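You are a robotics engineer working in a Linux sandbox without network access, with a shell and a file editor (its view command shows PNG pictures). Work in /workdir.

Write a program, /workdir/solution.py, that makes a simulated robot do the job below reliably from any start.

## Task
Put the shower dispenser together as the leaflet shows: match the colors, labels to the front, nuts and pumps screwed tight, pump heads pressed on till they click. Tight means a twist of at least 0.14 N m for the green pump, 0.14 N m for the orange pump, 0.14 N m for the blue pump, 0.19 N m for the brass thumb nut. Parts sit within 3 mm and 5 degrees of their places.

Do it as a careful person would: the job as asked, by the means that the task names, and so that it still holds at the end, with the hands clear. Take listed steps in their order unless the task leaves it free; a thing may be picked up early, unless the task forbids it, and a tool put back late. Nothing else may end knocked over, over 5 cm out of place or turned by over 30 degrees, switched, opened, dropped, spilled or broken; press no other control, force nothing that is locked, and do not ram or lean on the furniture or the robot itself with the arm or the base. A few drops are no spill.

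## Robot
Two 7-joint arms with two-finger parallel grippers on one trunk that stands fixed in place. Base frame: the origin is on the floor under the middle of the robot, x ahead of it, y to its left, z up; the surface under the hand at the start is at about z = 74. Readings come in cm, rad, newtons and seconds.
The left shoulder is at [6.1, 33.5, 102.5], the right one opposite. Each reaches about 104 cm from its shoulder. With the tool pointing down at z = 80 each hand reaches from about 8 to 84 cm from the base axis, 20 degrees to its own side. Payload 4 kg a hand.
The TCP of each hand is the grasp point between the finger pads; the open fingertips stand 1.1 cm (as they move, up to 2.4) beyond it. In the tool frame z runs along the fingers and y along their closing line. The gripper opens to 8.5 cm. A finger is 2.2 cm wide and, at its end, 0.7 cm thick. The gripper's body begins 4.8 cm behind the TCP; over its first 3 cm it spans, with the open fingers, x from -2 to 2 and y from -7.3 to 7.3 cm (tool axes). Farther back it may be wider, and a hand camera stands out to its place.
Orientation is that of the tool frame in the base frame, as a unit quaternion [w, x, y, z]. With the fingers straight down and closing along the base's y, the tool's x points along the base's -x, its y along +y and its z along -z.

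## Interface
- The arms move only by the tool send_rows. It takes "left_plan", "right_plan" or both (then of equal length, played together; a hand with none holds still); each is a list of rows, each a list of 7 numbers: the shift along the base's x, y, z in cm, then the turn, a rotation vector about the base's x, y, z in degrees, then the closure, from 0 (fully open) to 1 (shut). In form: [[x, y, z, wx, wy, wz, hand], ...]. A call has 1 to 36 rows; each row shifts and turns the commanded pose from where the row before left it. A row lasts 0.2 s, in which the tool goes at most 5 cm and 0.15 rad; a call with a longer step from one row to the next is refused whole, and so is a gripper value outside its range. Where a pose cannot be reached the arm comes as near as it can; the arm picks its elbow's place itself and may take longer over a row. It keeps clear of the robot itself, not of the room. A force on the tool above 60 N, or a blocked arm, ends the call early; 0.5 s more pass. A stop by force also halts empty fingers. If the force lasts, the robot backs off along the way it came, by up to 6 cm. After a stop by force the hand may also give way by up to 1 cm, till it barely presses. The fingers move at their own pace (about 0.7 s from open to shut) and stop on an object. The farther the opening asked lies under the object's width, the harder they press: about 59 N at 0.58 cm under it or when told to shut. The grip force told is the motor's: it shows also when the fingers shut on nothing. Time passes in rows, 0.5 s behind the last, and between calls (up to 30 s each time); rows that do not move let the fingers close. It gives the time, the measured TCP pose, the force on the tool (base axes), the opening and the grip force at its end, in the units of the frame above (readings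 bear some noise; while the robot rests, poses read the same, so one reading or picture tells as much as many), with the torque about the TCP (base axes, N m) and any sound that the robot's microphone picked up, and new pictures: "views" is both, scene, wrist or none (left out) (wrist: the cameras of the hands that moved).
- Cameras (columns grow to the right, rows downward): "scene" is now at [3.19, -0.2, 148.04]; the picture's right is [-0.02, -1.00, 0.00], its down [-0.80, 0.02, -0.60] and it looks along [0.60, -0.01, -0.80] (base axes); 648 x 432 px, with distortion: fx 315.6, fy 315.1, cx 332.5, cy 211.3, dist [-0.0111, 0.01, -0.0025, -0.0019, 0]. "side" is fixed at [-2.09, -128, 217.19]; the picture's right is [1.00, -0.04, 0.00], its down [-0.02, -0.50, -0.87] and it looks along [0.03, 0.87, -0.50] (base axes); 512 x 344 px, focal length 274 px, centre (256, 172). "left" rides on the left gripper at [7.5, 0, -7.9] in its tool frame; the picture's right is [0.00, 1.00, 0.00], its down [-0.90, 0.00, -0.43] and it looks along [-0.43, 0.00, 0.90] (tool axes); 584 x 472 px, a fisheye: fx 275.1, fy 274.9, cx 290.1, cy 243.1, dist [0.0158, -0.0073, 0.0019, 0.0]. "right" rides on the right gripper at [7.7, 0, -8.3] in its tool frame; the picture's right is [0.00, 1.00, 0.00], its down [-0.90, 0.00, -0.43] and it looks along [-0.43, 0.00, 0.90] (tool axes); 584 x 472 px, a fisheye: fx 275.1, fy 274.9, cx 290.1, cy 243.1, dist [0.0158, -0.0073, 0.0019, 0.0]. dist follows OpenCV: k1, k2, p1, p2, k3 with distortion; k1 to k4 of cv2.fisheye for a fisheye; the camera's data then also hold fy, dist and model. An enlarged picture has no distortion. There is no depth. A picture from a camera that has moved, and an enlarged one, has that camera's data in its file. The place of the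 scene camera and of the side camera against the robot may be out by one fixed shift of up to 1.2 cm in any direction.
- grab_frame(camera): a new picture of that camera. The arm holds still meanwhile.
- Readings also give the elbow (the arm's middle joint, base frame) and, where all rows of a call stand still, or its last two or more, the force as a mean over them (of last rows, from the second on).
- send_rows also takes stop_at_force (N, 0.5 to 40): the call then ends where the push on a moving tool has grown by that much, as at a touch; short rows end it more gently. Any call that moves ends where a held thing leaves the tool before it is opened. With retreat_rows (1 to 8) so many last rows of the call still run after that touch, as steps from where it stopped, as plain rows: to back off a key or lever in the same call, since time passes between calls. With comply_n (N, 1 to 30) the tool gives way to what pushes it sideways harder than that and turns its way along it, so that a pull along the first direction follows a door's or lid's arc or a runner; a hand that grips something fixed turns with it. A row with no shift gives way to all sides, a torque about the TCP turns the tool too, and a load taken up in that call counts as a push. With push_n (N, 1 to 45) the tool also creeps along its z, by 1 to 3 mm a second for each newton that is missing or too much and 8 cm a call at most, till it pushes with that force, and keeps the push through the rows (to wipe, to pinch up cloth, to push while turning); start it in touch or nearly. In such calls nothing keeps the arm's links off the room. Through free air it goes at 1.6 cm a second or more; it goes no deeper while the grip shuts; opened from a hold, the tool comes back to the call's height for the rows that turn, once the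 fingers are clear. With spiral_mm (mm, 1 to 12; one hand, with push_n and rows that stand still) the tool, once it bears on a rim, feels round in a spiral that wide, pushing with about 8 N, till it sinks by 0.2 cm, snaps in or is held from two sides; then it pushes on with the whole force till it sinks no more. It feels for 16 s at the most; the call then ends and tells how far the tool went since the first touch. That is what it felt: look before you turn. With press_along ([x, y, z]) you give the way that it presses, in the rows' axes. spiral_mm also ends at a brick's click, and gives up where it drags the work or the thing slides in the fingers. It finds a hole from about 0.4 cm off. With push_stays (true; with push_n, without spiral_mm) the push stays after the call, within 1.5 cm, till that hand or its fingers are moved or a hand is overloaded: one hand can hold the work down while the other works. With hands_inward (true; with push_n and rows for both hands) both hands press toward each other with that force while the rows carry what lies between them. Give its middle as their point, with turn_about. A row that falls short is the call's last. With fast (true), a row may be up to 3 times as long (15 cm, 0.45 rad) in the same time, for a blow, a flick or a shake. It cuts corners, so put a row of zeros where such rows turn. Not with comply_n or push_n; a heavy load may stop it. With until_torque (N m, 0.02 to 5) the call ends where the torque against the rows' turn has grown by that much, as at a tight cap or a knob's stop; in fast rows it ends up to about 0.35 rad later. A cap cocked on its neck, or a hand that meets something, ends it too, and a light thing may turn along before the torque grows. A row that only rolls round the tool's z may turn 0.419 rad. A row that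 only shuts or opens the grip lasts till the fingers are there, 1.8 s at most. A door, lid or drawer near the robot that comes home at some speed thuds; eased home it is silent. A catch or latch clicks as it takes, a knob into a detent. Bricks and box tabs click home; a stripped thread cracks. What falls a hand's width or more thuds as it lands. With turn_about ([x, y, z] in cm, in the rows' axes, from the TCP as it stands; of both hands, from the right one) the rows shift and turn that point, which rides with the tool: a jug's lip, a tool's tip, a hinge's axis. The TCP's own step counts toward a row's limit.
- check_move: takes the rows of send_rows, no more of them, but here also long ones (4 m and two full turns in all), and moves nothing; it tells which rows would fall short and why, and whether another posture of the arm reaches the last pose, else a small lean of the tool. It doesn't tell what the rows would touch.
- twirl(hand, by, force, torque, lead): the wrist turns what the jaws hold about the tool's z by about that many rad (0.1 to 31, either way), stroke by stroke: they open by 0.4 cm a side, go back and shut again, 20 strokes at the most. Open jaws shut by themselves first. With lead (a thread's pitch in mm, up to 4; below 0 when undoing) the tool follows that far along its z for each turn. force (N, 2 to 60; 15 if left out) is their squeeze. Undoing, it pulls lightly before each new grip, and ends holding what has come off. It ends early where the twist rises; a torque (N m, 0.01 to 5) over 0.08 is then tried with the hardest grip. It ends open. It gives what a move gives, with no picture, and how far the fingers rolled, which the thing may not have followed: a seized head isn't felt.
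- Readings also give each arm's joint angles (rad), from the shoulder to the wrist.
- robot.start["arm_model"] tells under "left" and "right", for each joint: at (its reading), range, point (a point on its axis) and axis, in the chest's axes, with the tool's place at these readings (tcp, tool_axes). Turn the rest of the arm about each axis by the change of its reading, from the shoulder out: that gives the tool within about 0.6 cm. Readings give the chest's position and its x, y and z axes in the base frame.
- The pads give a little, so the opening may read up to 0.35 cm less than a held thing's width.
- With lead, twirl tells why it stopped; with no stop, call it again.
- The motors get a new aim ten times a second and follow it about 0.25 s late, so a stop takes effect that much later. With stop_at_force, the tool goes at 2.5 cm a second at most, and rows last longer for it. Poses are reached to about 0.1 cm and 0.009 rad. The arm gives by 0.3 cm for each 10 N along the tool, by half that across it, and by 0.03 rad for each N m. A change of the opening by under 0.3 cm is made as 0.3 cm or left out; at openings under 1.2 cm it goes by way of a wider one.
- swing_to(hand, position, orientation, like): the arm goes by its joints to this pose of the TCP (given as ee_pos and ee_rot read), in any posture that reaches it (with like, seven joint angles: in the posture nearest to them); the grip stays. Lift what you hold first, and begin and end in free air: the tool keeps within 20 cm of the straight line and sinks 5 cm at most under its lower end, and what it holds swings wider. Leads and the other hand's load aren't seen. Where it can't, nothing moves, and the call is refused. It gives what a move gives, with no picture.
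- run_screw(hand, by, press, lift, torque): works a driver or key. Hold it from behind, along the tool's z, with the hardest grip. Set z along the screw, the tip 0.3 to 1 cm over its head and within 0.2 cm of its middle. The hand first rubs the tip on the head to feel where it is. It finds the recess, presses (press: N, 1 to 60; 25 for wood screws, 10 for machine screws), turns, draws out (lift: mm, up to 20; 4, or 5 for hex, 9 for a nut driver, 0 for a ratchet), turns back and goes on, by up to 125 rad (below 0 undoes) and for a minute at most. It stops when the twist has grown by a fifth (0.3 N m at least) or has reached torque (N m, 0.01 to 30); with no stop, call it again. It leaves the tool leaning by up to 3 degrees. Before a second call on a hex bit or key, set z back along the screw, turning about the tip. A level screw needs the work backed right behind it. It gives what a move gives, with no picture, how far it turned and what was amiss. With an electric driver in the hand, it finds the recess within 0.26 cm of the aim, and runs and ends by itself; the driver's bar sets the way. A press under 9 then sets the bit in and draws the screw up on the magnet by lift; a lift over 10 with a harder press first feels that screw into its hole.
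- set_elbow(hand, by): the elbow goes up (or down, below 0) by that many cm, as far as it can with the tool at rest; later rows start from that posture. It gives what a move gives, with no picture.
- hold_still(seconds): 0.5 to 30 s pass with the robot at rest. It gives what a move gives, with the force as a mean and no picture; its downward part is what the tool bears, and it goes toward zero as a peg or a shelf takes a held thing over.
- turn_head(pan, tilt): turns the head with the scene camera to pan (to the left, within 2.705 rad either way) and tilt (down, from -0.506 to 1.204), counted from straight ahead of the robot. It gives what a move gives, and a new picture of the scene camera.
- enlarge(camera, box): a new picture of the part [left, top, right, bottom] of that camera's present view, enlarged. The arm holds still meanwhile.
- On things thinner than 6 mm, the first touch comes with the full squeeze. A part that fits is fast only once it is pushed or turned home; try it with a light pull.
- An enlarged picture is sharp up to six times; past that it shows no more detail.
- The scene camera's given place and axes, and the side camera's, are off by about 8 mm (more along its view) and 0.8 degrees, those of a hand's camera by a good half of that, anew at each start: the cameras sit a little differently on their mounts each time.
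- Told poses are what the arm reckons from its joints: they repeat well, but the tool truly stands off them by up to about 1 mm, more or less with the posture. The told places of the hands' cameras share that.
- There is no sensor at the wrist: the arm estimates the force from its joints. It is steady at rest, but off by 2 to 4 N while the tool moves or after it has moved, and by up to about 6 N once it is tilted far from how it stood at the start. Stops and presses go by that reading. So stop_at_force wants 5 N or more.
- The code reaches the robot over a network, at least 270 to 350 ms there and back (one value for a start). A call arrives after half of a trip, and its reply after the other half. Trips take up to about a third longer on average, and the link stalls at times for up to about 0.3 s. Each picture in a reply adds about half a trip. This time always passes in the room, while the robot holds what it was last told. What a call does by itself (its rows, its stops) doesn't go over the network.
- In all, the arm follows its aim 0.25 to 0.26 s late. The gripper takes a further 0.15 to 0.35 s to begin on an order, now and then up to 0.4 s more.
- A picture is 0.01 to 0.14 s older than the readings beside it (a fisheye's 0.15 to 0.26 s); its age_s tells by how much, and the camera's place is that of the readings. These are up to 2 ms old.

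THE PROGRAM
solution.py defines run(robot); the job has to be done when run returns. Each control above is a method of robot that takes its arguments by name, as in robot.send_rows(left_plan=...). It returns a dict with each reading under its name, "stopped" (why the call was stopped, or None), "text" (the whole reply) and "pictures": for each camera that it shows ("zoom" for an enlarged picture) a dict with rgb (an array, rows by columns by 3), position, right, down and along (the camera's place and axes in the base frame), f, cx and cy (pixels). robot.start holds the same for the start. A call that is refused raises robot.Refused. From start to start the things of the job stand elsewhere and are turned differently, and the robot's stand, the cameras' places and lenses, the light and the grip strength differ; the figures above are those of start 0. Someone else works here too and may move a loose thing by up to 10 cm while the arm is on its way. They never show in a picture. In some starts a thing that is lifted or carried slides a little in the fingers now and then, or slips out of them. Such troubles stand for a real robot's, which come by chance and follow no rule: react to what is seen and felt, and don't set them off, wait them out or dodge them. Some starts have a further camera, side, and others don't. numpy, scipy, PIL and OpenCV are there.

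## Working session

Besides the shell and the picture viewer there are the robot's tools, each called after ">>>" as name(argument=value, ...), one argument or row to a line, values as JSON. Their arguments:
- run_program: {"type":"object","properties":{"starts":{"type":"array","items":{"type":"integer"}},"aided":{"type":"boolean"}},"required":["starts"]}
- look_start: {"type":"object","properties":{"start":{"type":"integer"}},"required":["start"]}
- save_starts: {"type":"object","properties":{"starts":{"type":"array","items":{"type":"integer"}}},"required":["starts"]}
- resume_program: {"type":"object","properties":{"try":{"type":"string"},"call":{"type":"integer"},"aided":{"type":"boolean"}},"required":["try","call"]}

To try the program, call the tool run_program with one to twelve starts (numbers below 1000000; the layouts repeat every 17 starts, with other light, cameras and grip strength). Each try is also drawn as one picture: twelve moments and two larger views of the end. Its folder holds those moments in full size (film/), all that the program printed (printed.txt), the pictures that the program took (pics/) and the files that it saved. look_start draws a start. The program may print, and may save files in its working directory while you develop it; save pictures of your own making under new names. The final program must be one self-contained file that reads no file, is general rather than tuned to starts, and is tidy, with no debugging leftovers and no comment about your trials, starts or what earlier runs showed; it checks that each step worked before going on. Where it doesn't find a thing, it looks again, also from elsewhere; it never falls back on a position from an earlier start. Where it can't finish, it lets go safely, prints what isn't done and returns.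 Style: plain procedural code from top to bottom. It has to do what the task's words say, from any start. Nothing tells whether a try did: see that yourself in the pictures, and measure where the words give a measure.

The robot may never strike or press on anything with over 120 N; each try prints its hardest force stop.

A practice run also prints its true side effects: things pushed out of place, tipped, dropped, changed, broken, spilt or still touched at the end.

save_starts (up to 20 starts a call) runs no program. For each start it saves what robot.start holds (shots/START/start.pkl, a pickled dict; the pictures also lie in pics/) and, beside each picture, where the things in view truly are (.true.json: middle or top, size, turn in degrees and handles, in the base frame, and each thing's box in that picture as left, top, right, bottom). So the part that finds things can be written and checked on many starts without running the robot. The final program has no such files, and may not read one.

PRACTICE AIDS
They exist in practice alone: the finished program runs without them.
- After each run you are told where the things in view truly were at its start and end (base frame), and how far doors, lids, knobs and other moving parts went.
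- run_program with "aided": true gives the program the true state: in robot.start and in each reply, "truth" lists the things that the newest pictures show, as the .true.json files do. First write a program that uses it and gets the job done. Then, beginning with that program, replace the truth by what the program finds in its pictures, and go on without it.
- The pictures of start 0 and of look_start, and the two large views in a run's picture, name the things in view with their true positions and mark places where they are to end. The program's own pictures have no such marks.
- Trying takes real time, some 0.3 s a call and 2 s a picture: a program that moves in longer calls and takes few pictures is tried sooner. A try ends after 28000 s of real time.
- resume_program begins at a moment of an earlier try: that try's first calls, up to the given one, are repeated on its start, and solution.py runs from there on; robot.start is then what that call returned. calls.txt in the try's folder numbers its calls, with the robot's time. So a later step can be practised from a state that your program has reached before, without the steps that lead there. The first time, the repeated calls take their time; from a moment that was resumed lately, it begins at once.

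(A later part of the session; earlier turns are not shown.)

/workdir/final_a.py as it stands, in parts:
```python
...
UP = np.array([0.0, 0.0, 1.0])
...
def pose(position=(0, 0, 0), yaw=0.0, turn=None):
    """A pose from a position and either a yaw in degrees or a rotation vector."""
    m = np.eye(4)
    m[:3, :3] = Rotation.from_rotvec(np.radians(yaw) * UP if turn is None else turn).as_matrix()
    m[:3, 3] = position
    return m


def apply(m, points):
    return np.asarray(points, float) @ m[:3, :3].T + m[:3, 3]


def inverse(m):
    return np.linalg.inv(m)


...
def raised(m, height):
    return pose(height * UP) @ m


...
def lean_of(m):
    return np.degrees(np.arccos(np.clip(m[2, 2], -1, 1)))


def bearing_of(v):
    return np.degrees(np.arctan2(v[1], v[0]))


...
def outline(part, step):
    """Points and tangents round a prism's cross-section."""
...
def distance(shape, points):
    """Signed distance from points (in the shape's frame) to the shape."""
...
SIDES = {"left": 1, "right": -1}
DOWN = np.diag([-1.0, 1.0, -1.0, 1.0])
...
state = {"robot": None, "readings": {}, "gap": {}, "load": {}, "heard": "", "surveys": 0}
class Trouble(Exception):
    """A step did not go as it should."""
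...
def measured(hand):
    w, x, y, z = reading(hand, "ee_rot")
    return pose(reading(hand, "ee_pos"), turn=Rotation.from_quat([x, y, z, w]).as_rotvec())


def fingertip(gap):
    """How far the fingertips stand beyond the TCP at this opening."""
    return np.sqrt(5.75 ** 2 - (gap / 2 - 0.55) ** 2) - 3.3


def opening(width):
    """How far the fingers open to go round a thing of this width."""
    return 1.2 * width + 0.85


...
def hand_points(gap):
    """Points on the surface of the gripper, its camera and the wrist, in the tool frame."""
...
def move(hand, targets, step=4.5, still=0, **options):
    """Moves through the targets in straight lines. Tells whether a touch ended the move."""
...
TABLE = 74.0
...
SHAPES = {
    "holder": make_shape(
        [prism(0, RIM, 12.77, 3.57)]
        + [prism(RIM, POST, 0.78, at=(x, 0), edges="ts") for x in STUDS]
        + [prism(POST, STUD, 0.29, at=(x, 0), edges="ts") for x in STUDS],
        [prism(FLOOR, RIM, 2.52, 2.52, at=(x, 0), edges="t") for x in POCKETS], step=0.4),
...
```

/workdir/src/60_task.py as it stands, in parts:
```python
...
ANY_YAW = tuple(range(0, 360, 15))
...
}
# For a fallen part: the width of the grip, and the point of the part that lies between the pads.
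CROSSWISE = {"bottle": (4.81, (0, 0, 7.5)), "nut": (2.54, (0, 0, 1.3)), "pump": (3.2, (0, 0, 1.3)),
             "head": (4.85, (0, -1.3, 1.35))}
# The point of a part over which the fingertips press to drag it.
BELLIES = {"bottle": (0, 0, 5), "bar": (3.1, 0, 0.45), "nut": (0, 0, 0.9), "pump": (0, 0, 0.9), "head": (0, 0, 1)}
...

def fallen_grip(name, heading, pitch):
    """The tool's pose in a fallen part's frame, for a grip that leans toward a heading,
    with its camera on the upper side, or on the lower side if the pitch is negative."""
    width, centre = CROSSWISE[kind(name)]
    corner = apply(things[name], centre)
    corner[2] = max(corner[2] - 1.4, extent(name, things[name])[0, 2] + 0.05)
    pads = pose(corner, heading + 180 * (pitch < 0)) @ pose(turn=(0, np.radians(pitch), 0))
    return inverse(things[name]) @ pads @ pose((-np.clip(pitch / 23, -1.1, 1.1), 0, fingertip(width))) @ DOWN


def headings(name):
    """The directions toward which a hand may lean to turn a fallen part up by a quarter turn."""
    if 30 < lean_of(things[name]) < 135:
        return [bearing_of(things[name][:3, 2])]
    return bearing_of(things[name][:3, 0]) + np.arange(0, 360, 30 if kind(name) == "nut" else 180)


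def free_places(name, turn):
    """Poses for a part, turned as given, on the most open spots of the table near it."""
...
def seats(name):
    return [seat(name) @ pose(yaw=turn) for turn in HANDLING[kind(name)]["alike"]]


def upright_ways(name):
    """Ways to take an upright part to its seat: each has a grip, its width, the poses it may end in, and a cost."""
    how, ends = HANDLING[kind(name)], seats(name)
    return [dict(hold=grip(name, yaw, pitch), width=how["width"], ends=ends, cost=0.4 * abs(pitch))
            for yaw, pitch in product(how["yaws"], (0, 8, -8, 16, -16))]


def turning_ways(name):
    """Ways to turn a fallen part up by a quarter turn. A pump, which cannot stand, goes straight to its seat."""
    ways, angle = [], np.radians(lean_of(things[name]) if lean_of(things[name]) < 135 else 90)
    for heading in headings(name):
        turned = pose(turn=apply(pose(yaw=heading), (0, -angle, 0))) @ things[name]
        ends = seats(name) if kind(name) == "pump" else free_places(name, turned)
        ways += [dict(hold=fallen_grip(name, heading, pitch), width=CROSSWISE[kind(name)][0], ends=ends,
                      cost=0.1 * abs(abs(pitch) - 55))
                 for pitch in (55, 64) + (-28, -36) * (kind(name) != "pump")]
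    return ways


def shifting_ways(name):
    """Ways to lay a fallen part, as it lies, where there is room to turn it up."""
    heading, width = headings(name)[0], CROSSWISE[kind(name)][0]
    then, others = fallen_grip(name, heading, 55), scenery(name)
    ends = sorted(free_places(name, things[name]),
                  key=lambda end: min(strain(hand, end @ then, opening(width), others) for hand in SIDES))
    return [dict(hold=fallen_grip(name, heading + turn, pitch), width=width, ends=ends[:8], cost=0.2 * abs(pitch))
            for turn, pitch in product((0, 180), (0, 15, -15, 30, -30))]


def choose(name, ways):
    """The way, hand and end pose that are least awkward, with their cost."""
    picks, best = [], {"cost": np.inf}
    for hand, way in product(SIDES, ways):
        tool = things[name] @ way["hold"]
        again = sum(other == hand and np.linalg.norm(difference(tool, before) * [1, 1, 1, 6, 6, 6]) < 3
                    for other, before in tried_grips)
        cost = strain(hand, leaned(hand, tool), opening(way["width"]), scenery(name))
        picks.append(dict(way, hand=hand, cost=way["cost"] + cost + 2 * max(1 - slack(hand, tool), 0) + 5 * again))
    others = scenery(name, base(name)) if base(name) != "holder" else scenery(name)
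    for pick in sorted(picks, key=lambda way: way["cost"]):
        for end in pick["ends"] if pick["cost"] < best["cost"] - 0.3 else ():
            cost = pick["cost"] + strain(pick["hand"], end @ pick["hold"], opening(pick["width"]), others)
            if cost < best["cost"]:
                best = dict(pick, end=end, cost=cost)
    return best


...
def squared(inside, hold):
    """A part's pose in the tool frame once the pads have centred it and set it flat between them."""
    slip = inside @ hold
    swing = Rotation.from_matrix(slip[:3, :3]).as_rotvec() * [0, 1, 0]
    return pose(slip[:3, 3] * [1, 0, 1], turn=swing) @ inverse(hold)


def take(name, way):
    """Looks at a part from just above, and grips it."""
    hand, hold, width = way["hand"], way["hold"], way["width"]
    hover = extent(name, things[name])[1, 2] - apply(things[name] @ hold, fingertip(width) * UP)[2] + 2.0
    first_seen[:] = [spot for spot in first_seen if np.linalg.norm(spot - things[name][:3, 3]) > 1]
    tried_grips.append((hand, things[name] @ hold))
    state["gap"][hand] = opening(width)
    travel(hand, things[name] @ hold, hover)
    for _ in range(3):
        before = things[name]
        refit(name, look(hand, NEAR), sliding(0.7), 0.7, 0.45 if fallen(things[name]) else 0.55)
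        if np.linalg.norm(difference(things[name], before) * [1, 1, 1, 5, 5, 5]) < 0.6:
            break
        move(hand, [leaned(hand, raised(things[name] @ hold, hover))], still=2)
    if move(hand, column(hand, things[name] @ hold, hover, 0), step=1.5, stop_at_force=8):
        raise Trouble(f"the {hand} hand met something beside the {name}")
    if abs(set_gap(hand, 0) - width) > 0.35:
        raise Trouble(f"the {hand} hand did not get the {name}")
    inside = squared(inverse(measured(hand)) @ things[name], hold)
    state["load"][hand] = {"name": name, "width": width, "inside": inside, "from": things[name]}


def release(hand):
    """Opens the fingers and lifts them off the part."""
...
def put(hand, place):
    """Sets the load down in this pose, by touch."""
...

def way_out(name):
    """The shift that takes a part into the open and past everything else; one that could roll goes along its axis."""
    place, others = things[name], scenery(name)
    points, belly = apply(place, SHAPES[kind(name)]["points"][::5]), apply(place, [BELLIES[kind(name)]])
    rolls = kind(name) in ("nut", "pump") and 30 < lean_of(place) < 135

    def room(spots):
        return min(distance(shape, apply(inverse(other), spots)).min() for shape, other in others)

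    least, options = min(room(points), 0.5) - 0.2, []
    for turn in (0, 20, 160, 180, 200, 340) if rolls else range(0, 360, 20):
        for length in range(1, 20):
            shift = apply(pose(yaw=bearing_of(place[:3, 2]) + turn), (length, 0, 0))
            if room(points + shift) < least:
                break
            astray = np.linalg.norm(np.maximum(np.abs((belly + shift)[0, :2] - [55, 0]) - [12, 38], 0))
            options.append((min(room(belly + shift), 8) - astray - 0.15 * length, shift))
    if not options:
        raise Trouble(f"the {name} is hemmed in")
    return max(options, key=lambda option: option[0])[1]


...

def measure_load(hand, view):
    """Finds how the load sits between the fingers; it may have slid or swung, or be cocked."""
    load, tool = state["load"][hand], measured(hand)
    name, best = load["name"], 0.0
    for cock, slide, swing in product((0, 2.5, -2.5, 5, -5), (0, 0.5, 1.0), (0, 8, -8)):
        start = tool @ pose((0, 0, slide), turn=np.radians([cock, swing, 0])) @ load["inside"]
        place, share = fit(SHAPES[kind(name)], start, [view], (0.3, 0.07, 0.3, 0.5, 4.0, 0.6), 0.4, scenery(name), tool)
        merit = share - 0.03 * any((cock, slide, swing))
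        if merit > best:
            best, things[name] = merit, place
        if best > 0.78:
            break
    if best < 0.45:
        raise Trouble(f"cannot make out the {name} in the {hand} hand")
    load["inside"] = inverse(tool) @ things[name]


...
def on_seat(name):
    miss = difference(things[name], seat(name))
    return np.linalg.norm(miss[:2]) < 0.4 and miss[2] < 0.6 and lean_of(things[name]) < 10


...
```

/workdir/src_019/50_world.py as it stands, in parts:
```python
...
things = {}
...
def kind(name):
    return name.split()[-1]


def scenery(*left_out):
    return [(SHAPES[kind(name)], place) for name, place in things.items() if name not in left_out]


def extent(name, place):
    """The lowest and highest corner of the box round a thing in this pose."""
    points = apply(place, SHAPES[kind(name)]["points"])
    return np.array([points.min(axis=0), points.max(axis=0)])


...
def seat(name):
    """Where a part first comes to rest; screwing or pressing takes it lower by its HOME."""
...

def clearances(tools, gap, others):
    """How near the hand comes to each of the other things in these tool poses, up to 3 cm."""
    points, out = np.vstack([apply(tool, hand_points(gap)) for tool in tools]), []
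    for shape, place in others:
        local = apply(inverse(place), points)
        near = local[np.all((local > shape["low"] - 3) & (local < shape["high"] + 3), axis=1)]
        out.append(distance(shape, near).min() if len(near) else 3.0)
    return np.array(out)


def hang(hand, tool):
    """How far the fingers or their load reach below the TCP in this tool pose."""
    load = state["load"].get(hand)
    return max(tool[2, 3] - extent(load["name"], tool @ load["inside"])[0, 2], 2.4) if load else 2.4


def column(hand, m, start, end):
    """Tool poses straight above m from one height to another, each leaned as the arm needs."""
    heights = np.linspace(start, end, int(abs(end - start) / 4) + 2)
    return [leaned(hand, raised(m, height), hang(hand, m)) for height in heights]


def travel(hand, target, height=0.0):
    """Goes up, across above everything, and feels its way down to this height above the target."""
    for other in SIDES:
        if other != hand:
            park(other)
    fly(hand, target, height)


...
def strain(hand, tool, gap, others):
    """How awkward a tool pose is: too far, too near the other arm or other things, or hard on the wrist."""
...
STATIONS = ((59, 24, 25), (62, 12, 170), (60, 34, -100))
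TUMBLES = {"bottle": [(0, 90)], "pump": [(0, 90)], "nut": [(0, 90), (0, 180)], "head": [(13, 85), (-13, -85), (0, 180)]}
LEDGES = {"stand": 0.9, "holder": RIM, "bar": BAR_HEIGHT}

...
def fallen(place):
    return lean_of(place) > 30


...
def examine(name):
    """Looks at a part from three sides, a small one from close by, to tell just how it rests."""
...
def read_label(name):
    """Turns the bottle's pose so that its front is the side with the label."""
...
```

View /workdir/pics/q10.png

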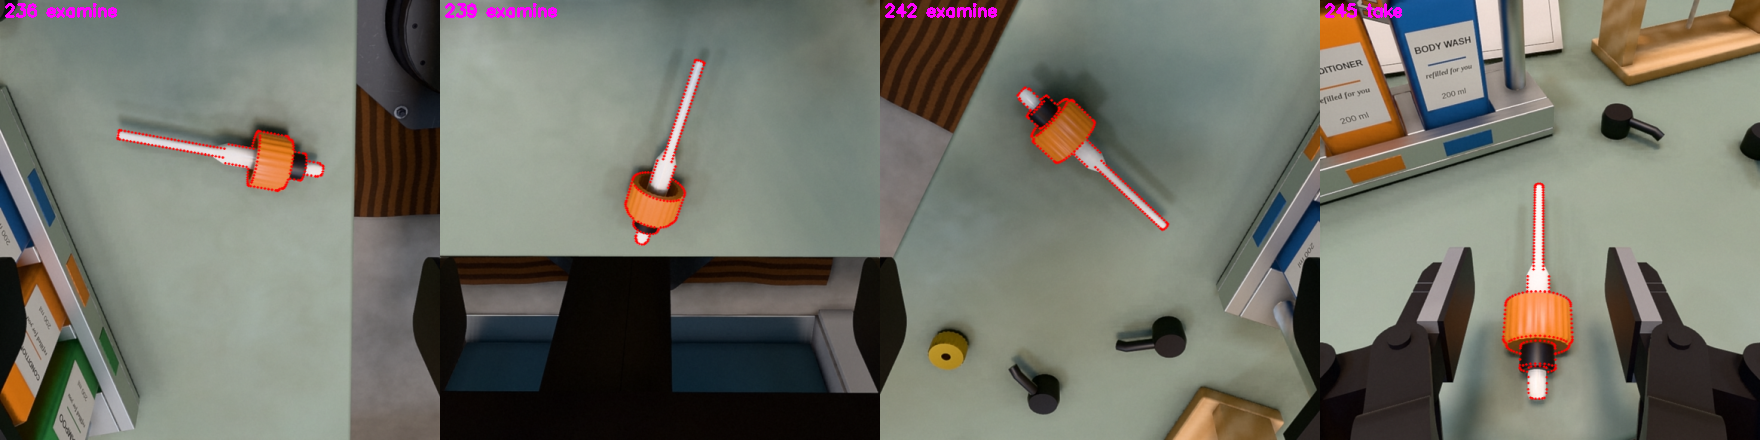

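```bash
cd /workdir; python3 - <<'E'
def sub(p,a,b):
    s=open(p).read(); assert s.count(a)==1,(p,a,s.count(a)); open(p,'w').write(s.replace(a,b))
def between(p,a,b,new):
    s=open(p).read(); i=s.index(a); j=s.index(b,i); open(p,'w').write(s[:i]+new+s[j:])
W='src/50_world.py'; T='src/60_task.py'
between(W,'def clearances(','def hang(','''@cache
def body_points(which):
    """Points all over a kind of part, in its own frame."""
    rings = []
    for part in SHAPES[which]["solids"]:
        heights = np.linspace(-1, 1, int(part["half"][2] / 0.5) + 2) * part["half"][2]
        rings += [apply(part["place"], outline(part, 1.0)[0] + height * UP) for height in heights]
    return np.vstack(rings)


def gaps(points, others):
    """How near the points come to each of the other things, up to 3 cm."""
    out = []
    for shape, place in others:
        local = apply(inverse(place), points)
        near = local[np.all((local > shape["low"] - 3) & (local < shape["high"] + 3), axis=1)]
        out.append(distance(shape, near).min() if len(near) else 3.0)
    return np.array(out)


def clearances(tools, gap, others):
    """How near the hand comes to each of the other things in these tool poses."""
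    return gaps(np.vstack([apply(tool, hand_points(gap)) for tool in tools]), others)


''')
sub(W,'''TUMBLES = {"bottle": [(0, 90)], "pump": [(0, 90)], "nut": [(0, 90), (0, 180)], "head": [(13, 85), (-13, -85), (0, 180)]}
''','''# How a fallen part may rest: its roll about its own axis and how far it is tipped, in degrees.
TUMBLES = {"bottle": [(0, 90)], "pump": [(0, 90), (0, 70), (0, 110)], "nut": [(0, 90), (0, 180)],
           "head": [(13, 85), (-13, -85), (0, 180)]}
''')
between(T,'# For a fallen part: the width','# The point of a part over','''# Pinches for a fallen part, across its axis and along it: their width, the point of the part
# between the pads, and how far the fingertips reach below that point.
ACROSS = {"bottle": (4.81, (0, 0, 7.5), 1.4), "nut": (2.54, (0, 0, 1.3), 1.4), "pump": (3.2, (0, 0, 1.3), 1.4),
          "head": (4.85, (0, -1.3, 1.35), 1.4)}
ALONG = {"nut": (1.53, (0, 0, 0.77), 0.8), "pump": (1.95, (0, 0, 1.07), -0.9), "head": (1.72, (0, 0, 1.0), 0.8)}
ROUND_HEAD = (2.3, (0, 0, 1.0), 0.7)
''')
between(T,'def fallen_grip(','def headings(','''def fallen_grip(name, pinch, heading, pitch):
    """The tool's pose in a fallen part's frame, for a pinch that leans toward a heading,
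    with its camera on the upper side, or on the lower side if the pitch is negative."""
    width, centre, depth = pinch
    corner = apply(things[name], centre)
    corner[2] = max(corner[2] - depth, extent(name, things[name])[0, 2] + 0.05)
    pads = pose(corner, heading + 180 * (pitch < 0)) @ pose(turn=(0, np.radians(pitch), 0))
    return inverse(things[name]) @ pads @ pose((-np.clip(pitch / 23, -1.1, 1.1), 0, fingertip(width))) @ DOWN


def on_side(name):
    return 30 < lean_of(things[name]) < 135


''')
sub(T,'''    if 30 < lean_of(things[name]) < 135:
        return [bearing''','''    if on_side(name):
        return [bearing''')
between(T,'def turning_ways(','def choose(','''def turning_ways(name):
    """Ways to turn a fallen part up by a quarter turn. A pump, which cannot stand, goes straight to its seat."""
    ways, pinch = [], ACROSS[kind(name)]
    angle = np.radians(lean_of(things[name]) if on_side(name) else 90)
    for heading in headings(name):
        turned = pose(turn=apply(pose(yaw=heading), (0, -angle, 0))) @ things[name]
        ends = seats(name) if kind(name) == "pump" else free_places(name, turned)
        ways += [dict(hold=fallen_grip(name, pinch, heading, pitch), width=pinch[0], ends=ends,
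                      cost=0.1 * abs(abs(pitch) - 55))
                 for pitch in (55, 64) + (-28, -36) * (kind(name) != "pump")]
    return ways


def shifting_ways(name):
    """Ways to put a part, as it rests, where there is more room."""
    ends, others = free_places(name, things[name]), scenery(name)
    if kind(name) == "bottle" and not fallen(things[name]):
        return [dict(way, hold=pose(yaw=90) @ way["hold"], ends=ends) for way in upright_ways(name)]
    pinch, heading = ACROSS[kind(name)], headings(name)[0]
    then = fallen_grip(name, pinch, heading, 55)
    ends.sort(key=lambda end: min(strain(hand, end @ then, opening(pinch[0]), others) for hand in SIDES))
    pinches = [(pinch, turn, 0) for turn in (ANY_YAW[::2] if kind(name) == "nut" and not on_side(name) else (0, 180))]
    second = ALONG.get(kind(name)) if on_side(name) else ROUND_HEAD if kind(name) == "head" else None
    pinches += [(second, turn, 4 if turn % 90 else 3) for turn in (75, 90, 105, 255, 270, 285) if second]
    return [dict(hold=fallen_grip(name, pinch, heading + turn, pitch), width=pinch[0], ends=ends[:8],
                 cost=cost + 0.2 * abs(pitch))
            for (pinch, turn, cost), pitch in product(pinches, (0, 15, -15, 30, -30))]


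''')
sub(T,'''    inside = squared(inverse(measured(hand)) @ things[name], hold)
    state["load"][hand] = {"name": name, "width": width, "inside": inside, "from": things[name]}
''','''    inside = squared(inverse(measured(hand)) @ things[name], hold)
    state["load"][hand] = {"name": name, "width": width, "inside": inside, "from": things[name]}
    if lies_loose(name):
        draw_out(hand, name)
''')
between(T,'def way_out(','def measure_load(','''def way_out(name, points, merit):
    """Of the level shifts that take these points past everything else, the one that leaves the part best placed."""
    place, others = things[name], scenery(name)
    least, middle = np.minimum(gaps(points, others), 0.5) - 0.25, extent(name, place).mean(axis=0)
    first = bearing_of(place[:3, 2 if on_side(name) else 0])
    options = [(0.0, np.eye(4))]
    for turn, _ in zip(ANY_YAW, ANY_YAW):
        pass
    shifts = [np.zeros(3)]
    for turn in ANY_YAW:
        for length in range(1, 25):
            shift = apply(pose(yaw=first + turn), (length, 0, 0))
            if np.any(gaps(points + shift, others) < least):
                break
            shifts.append(shift)

    def worth(shift):
        astray = np.linalg.norm(np.maximum(np.abs((middle + shift)[:2] - [55, 0]) - [12, 38], 0))
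        return merit(pose(shift) @ place) - 0.3 * astray - 0.4 * np.linalg.norm(shift)

    return pose(max(shifts, key=worth))


def draw_out(hand, name):
    """Slides a part that was just gripped out from under anything that it could catch on when lifted."""
    load, others = state["load"][hand], scenery(name)

    def headroom(place):
        above = [apply(raised(place, height), body_points(kind(name))) for height in range(3, 15)]
        return min(gaps(np.vstack(above), others).min(), 1.2)

    if headroom(things[name]) < 0.8:
        hand_now = apply(measured(hand), hand_points(load["width"]))
        points = np.vstack([apply(things[name], body_points(kind(name))), hand_now])
        shift = way_out(name, points + 0.3 * UP, lambda place: 20 * headroom(place))
        lifted = raised(measured(hand), 0.3)
        move(hand, [lifted, shift @ lifted], step=1.0, stop_at_force=8)
        load["from"] = raised(measured(hand), -0.3) @ load["inside"]


def drag(name, way):
    """Slides a part to where it can be taken in this way, with the shut fingertips pressed lightly on it."""
    others, points = scenery(name), apply(things[name], body_points(kind(name)))
    shift = way_out(name, points, lambda place: -strain(way["hand"], place @ way["hold"], opening(way["width"]), others))
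    top = (*apply(things[name], BELLIES[kind(name)])[:2], points[:, 2].max())

    def cost(option):
        hand, tool = option
        path = [pose(share * shift[:3, 3]) @ tool for share in (0, 0.25, 0.5, 0.75, 1)]
        return 0.5 * lean_of(tool @ DOWN) + sum(strain(hand, step, 0, others) for step in path)

    tools = [pose(top, yaw) @ pose(turn=(0, np.radians(pitch), 0)) @ pose(fingertip(0) * UP) @ DOWN
             for yaw, pitch in product(ANY_YAW, (0, 12, -12, 24))]
    hand, tool = min(product(SIDES, tools), key=cost)
    state["gap"][hand] = 0
    travel(hand, tool, 2)
    move(hand, column(hand, tool, 2, TABLE - top[2] - 0.3), step=0.3, stop_at_force=6)
    move(hand, [shift @ measured(hand)], step=0.6, push_n=7)
    things[name] = shift @ things[name]
    move(hand, column(hand, measured(hand), 0, 5)[1:], step=2.5)


def lies_loose(name):
    """Whether a part is neither on its seat nor in the stand."""
    return not on_seat(name) and (kind(name) != "pump" or fallen(things[name]))


def cramped(name, way):
    """Whether the hand has no room to take a loose part in this way."""
    room = clearances([things[name] @ way["hold"]], opening(way["width"]), scenery(name))
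    return lies_loose(name) and room.min() < -0.1


def bring_into_open(name, wanted):
    """Carries a part to an open spot; if no grip has room for that, drags it till the wanted grip has."""
    way = wanted if name == "bar" else choose(name, shifting_ways(name))
    if cramped(name, way) and (name == "bar" or kind(name) != "bottle" or fallen(things[name])):
        drag(name, way)
    else:
        take(name, way)
        put(way["hand"], way["end"])


def pick_up(name):
    """Takes a part for its seat, and gives the way chosen; a fallen part is first turned upright."""
    shifted = False
    for _ in range(9):
        untouched = any(np.linalg.norm(spot - things[name][:3, 3]) < 0.7 for spot in first_seen)
        if fallen(things[name]) or not (untouched or on_seat(name)):
            examine(name)
        upright = not fallen(things[name])
        if upright and kind(name) == "bottle":
            read_label(name)
        way = choose(name, upright_ways(name) if upright else turning_ways(name))
        shifted = cramped(name, way) or (not upright and not shifted and way["cost"] > 12)
        if shifted:
            bring_into_open(name, way)
            continue
        take(name, way)
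        if upright or kind(name) == "pump":
            return way
        put(way["hand"], way["end"])
    raise Trouble(f"the {name} does not stay upright")


''')
sub(T,'''    options = [(0.0, np.eye(4))]
    for turn, _ in zip(ANY_YAW, ANY_YAW):
        pass
''','')
sub(T,'''    if cramped(name, way) and (name == "bar" or kind(name) != "bottle" or fallen(things[name])):''','''    if cramped(name, way) and (kind(name) != "bottle" or fallen(things[name])):''')
sub(T,'''"""Carries a part to an open spot; if no grip has room for that, drags it till the wanted grip has."""''','''"""Carries a part to an open spot; if no grip has room for that, drags it till one has."""''')
E
grep -n "CROSSWISE\|make_room" src/*.py fake.py; awk 'length>120{print FILENAME": "FNR": "length}' src/*.py; (python3 fake.py 0 0 1 2 3 4 5 6 7 8 > o1.txt 2>&1 & python3 fake.py 0 9 10 11 12 13 14 15 16 > o2.txt 2>&1; wait); cat o1.txt o2.txt | grep -v together | sed -E "s/\{.*'room': (\([^)]*\)).*/\1/" | cut -c1-260
```

```text
src/60_task.py: 227: 121
0 cpu 26 t 512 pics 53 (0.4, 'blue head/blue pump')
     | gbo r0>0(0) | obo l0>0(0) | bbo l0>0(0) | bba l0>0(1) | fnu l0>0(3) | snu r8>8(6) | gpu r0>0(4) | opu r0>0(3) | bpu r0>0(3) | ghe l0>0(0) | ohe r0>0(3) | bhe r0>0(1)
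1 cpu 21 t 531 pics 53 (0.4, 'blue head/blue pump')
     | gbo l0>0(0) | obo r0>0(0) | bbo l0>0(1) | bba l0>0(1) | fnu r0>0(3) | snu r0>0(3) | gpu r0>0(3) | opu r0>0(3) | bpu r0>0(3) | ghe l0>0(2) | ohe r0>0(2) | bhe r0>0(4)
2 cpu 23 t 544 pics 53 (0.4, 'blue head/blue pump')
     | gbo l0>0(3) | obo l0>0(0) | bbo l0>0(0) | bba l0>0(1) | fnu r0>0(3) | snu r0>0(3) | gpu r0>0(3) | opu r0>0(3) | bpu r0>0(3) | ghe r0>0(1) | ohe r0>0(1) | bhe r0>0(1)
3 cpu 22 t 515 pics 54 (0.4, 'blue head/blue pump')
     | gbo l0>0(0) | obo l0>0(1) | bbo l0>0(1) | bba l0>0(5) | fnu r0>0(3) | snu r0>0(3) | gpu r0>0(3) | opu r0>0(3) | bpu r0>0(3) | ghe r8>8(4) | ohe r0>0(0) | bhe r0>0(2)
4 cpu 22 t 520 pics 55 (0.4, 'blue head/blue pump')
     | gbo l0>0(1) | obo l0>0(0) | bbo l0>0(0) | bba l0>0(1) | fnu r0>0(3) | snu r0>0(3) | gpu r0>0(3) | opu r0>0(3) | bpu r0>0(3) | ghe r0>0(0) | ohe r0>0(1) | bhe r0>0(3)
5 cpu 17 t 504 pics 53 (0.4, 'blue head/blue pump')
     | gbo l0>0(0) | obo l0>0(0) | bbo l0>0(0) | bba l0>0(1) | fnu r0>0(3) | snu r0>0(3) | gpu r0>0(3) | opu r0>0(3) | bpu r0>0(3) | ghe r0>0(0) | ohe r0>0(1) | bhe r0>0(0)
6 cpu 23 t 505 pics 53 (0.4, 'blue head/blue pump')
     | gbo l0>0(0) | obo l0>0(0) | bbo l0>0(0) | bba l0>0(1) | fnu r0>0(3) | snu r0>0(3) | gpu r0>0(3) | opu r0>0(3) | bpu r0>0(3) | ghe r0>0(0) | ohe r0>0(0) | bhe r0>0(3)
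7 cpu 23 t 557 pics 54 (0.4, 'blue head/blue pump')
     | gbo l0>0(2) | obo r0>0(1) | bbo l0>0(1) | bba l0>0(1) | fnu r0>0(3) | snu r0>0(3) | gpu r0>0(3) | opu r0>0(3) | bpu r0>0(3) | ghe r0>0(2) | ohe r0>0(0) | bhe r0>0(0)
8 cpu 21 t 551 pics 55 (0.4, 'blue head/blue pump')
     | gbo l0>0(0) | obo l0>0(0) | bbo l0>0(7) | bba l0>0(1) | fnu r0>0(3) | snu r0>0(3) | gpu r0>0(3) | opu r0>0(3) | bpu r0>0(3) | ghe l0>0(1) | ohe r0>0(2) | bhe r0>0(0)
9 cpu 22 t 524 pics 52 (0.4, 'blue head/blue pump')
     | gbo l0>0(0) | obo l0>0(1) | bbo r0>0(1) | bba l0>0(1) | fnu r0>0(3) | snu r0>0(3) | gpu r0>0(3) | opu r0>0(3) | bpu r0>0(3) | ghe r0>0(1) | ohe r0>0(3) | bhe r0>0(0)
10 cpu 21 t 505 pics 54 (0.4, 'blue head/blue pump')
     | gbo l0>0(1) | obo l0>0(0) | bbo l0>0(1) | bba l0>0(1) | fnu l0>0(3) | snu r0>0(3) | gpu r0>0(3) | opu r0>0(3) | bpu r0>0(3) | ghe l0>0(2) | ohe r0>0(1) | bhe r0>0(0)
11 cpu 24 t 494 pics 54 (0.4, 'blue head/blue pump')
     | gbo l0>0(0) | obo l0>0(0) | bbo l0>0(1) | bba l0>0(1) | fnu r0>0(3) | snu r0>0(3) | gpu r0>0(3) | opu r0>0(3) | bpu r0>0(3) | ghe r8>8(7) | ohe r0>0(1) | bhe r0>0(1)
12 cpu 22 t 566 pics 53 (0.4, 'blue head/blue pump')
     | gbo l0>0(3) | obo l0>0(3) | bbo l0>0(0) | bba l0>0(1) | fnu l0>0(5) | snu r0>0(3) | gpu r0>0(3) | opu r0>0(3) | bpu r0>0(3) | ghe r0>0(1) | ohe r0>0(2) | bhe r0>0(2)
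Traceback (most recent call last):
  File "/workdir/fake.py", line 78, in <module>
    for n in map(int,sys.argv[2:]): go(n,float(sys.argv[1]))
                                    ~~^^^^^^^^^^^^^^^^^^^^^^
  File "/workdir/fake.py", line 75, in go
    t=time.time(); run(R)
                   ~~~^^^
  File "/workdir/src/60_task.py", line 492, in run
    install(name)
    ~~~~~~~^^^^^^
  File "/workdir/fake.py", line 72, in install
    ORIG['install'](name)
    ~~~~~~~~~~~~~~~^^^^^^
  File "/workdir/src/60_task.py", line 454, in install
    place_on_seat(name)
    ~~~~~~~~~~~~~^^^^^^
  File "/workdir/src/60_task.py", line 440, in place_on_seat
    way = pick_up(name)
  File "/workdir/src/60_task.py", line 280, in pick_up
    bring_into_open(name, way)
    ~~~~~~~~~~~~~~~^^^^^^^^^^^
  File "/workdir/src/60_task.py", line 261, in bring_into_open
    drag(name, way)
    ~~~~^^^^^^^^^^^
  File "/workdir/src/60_task.py", line 241, in drag
    move(hand, [shift @ measured(hand)], step=0.6, push_n=7)
    ~~~~^^^^^^^^^^^^^^^^^^^^^^^^^^^^^^^^^^^^^^^^^^^^^^^^^^^^
  File "/workdir/src/20_motion.py", line 163, in move
    return bool(send(hand, steps + still * [np.zeros(6)], **options)["stopped"])
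                ~~~~^^^^^^^^^^^^^^^^^^^^^^^^^^^^^^^^^^^^^^^^^^^^^^^^
  File "/workdir/src/20_motion.py", line 147, in send
    reply = call("send_rows", **{f"{hand}_plan": rows[first:first + 36]}, **options)
  File "/workdir/src/20_motion.py", line 22, in call
    reply = getattr(state["robot"], control)(**arguments)
  File "/workdir/fake.py", line 16, in send_rows
    (h,rows),=k.items(); h=h[:-5]; s.t+=0.8; assert 0<len(rows)<=36
    ^^^^^^^^^
ValueError: too many values to unpack (expected 1)
```

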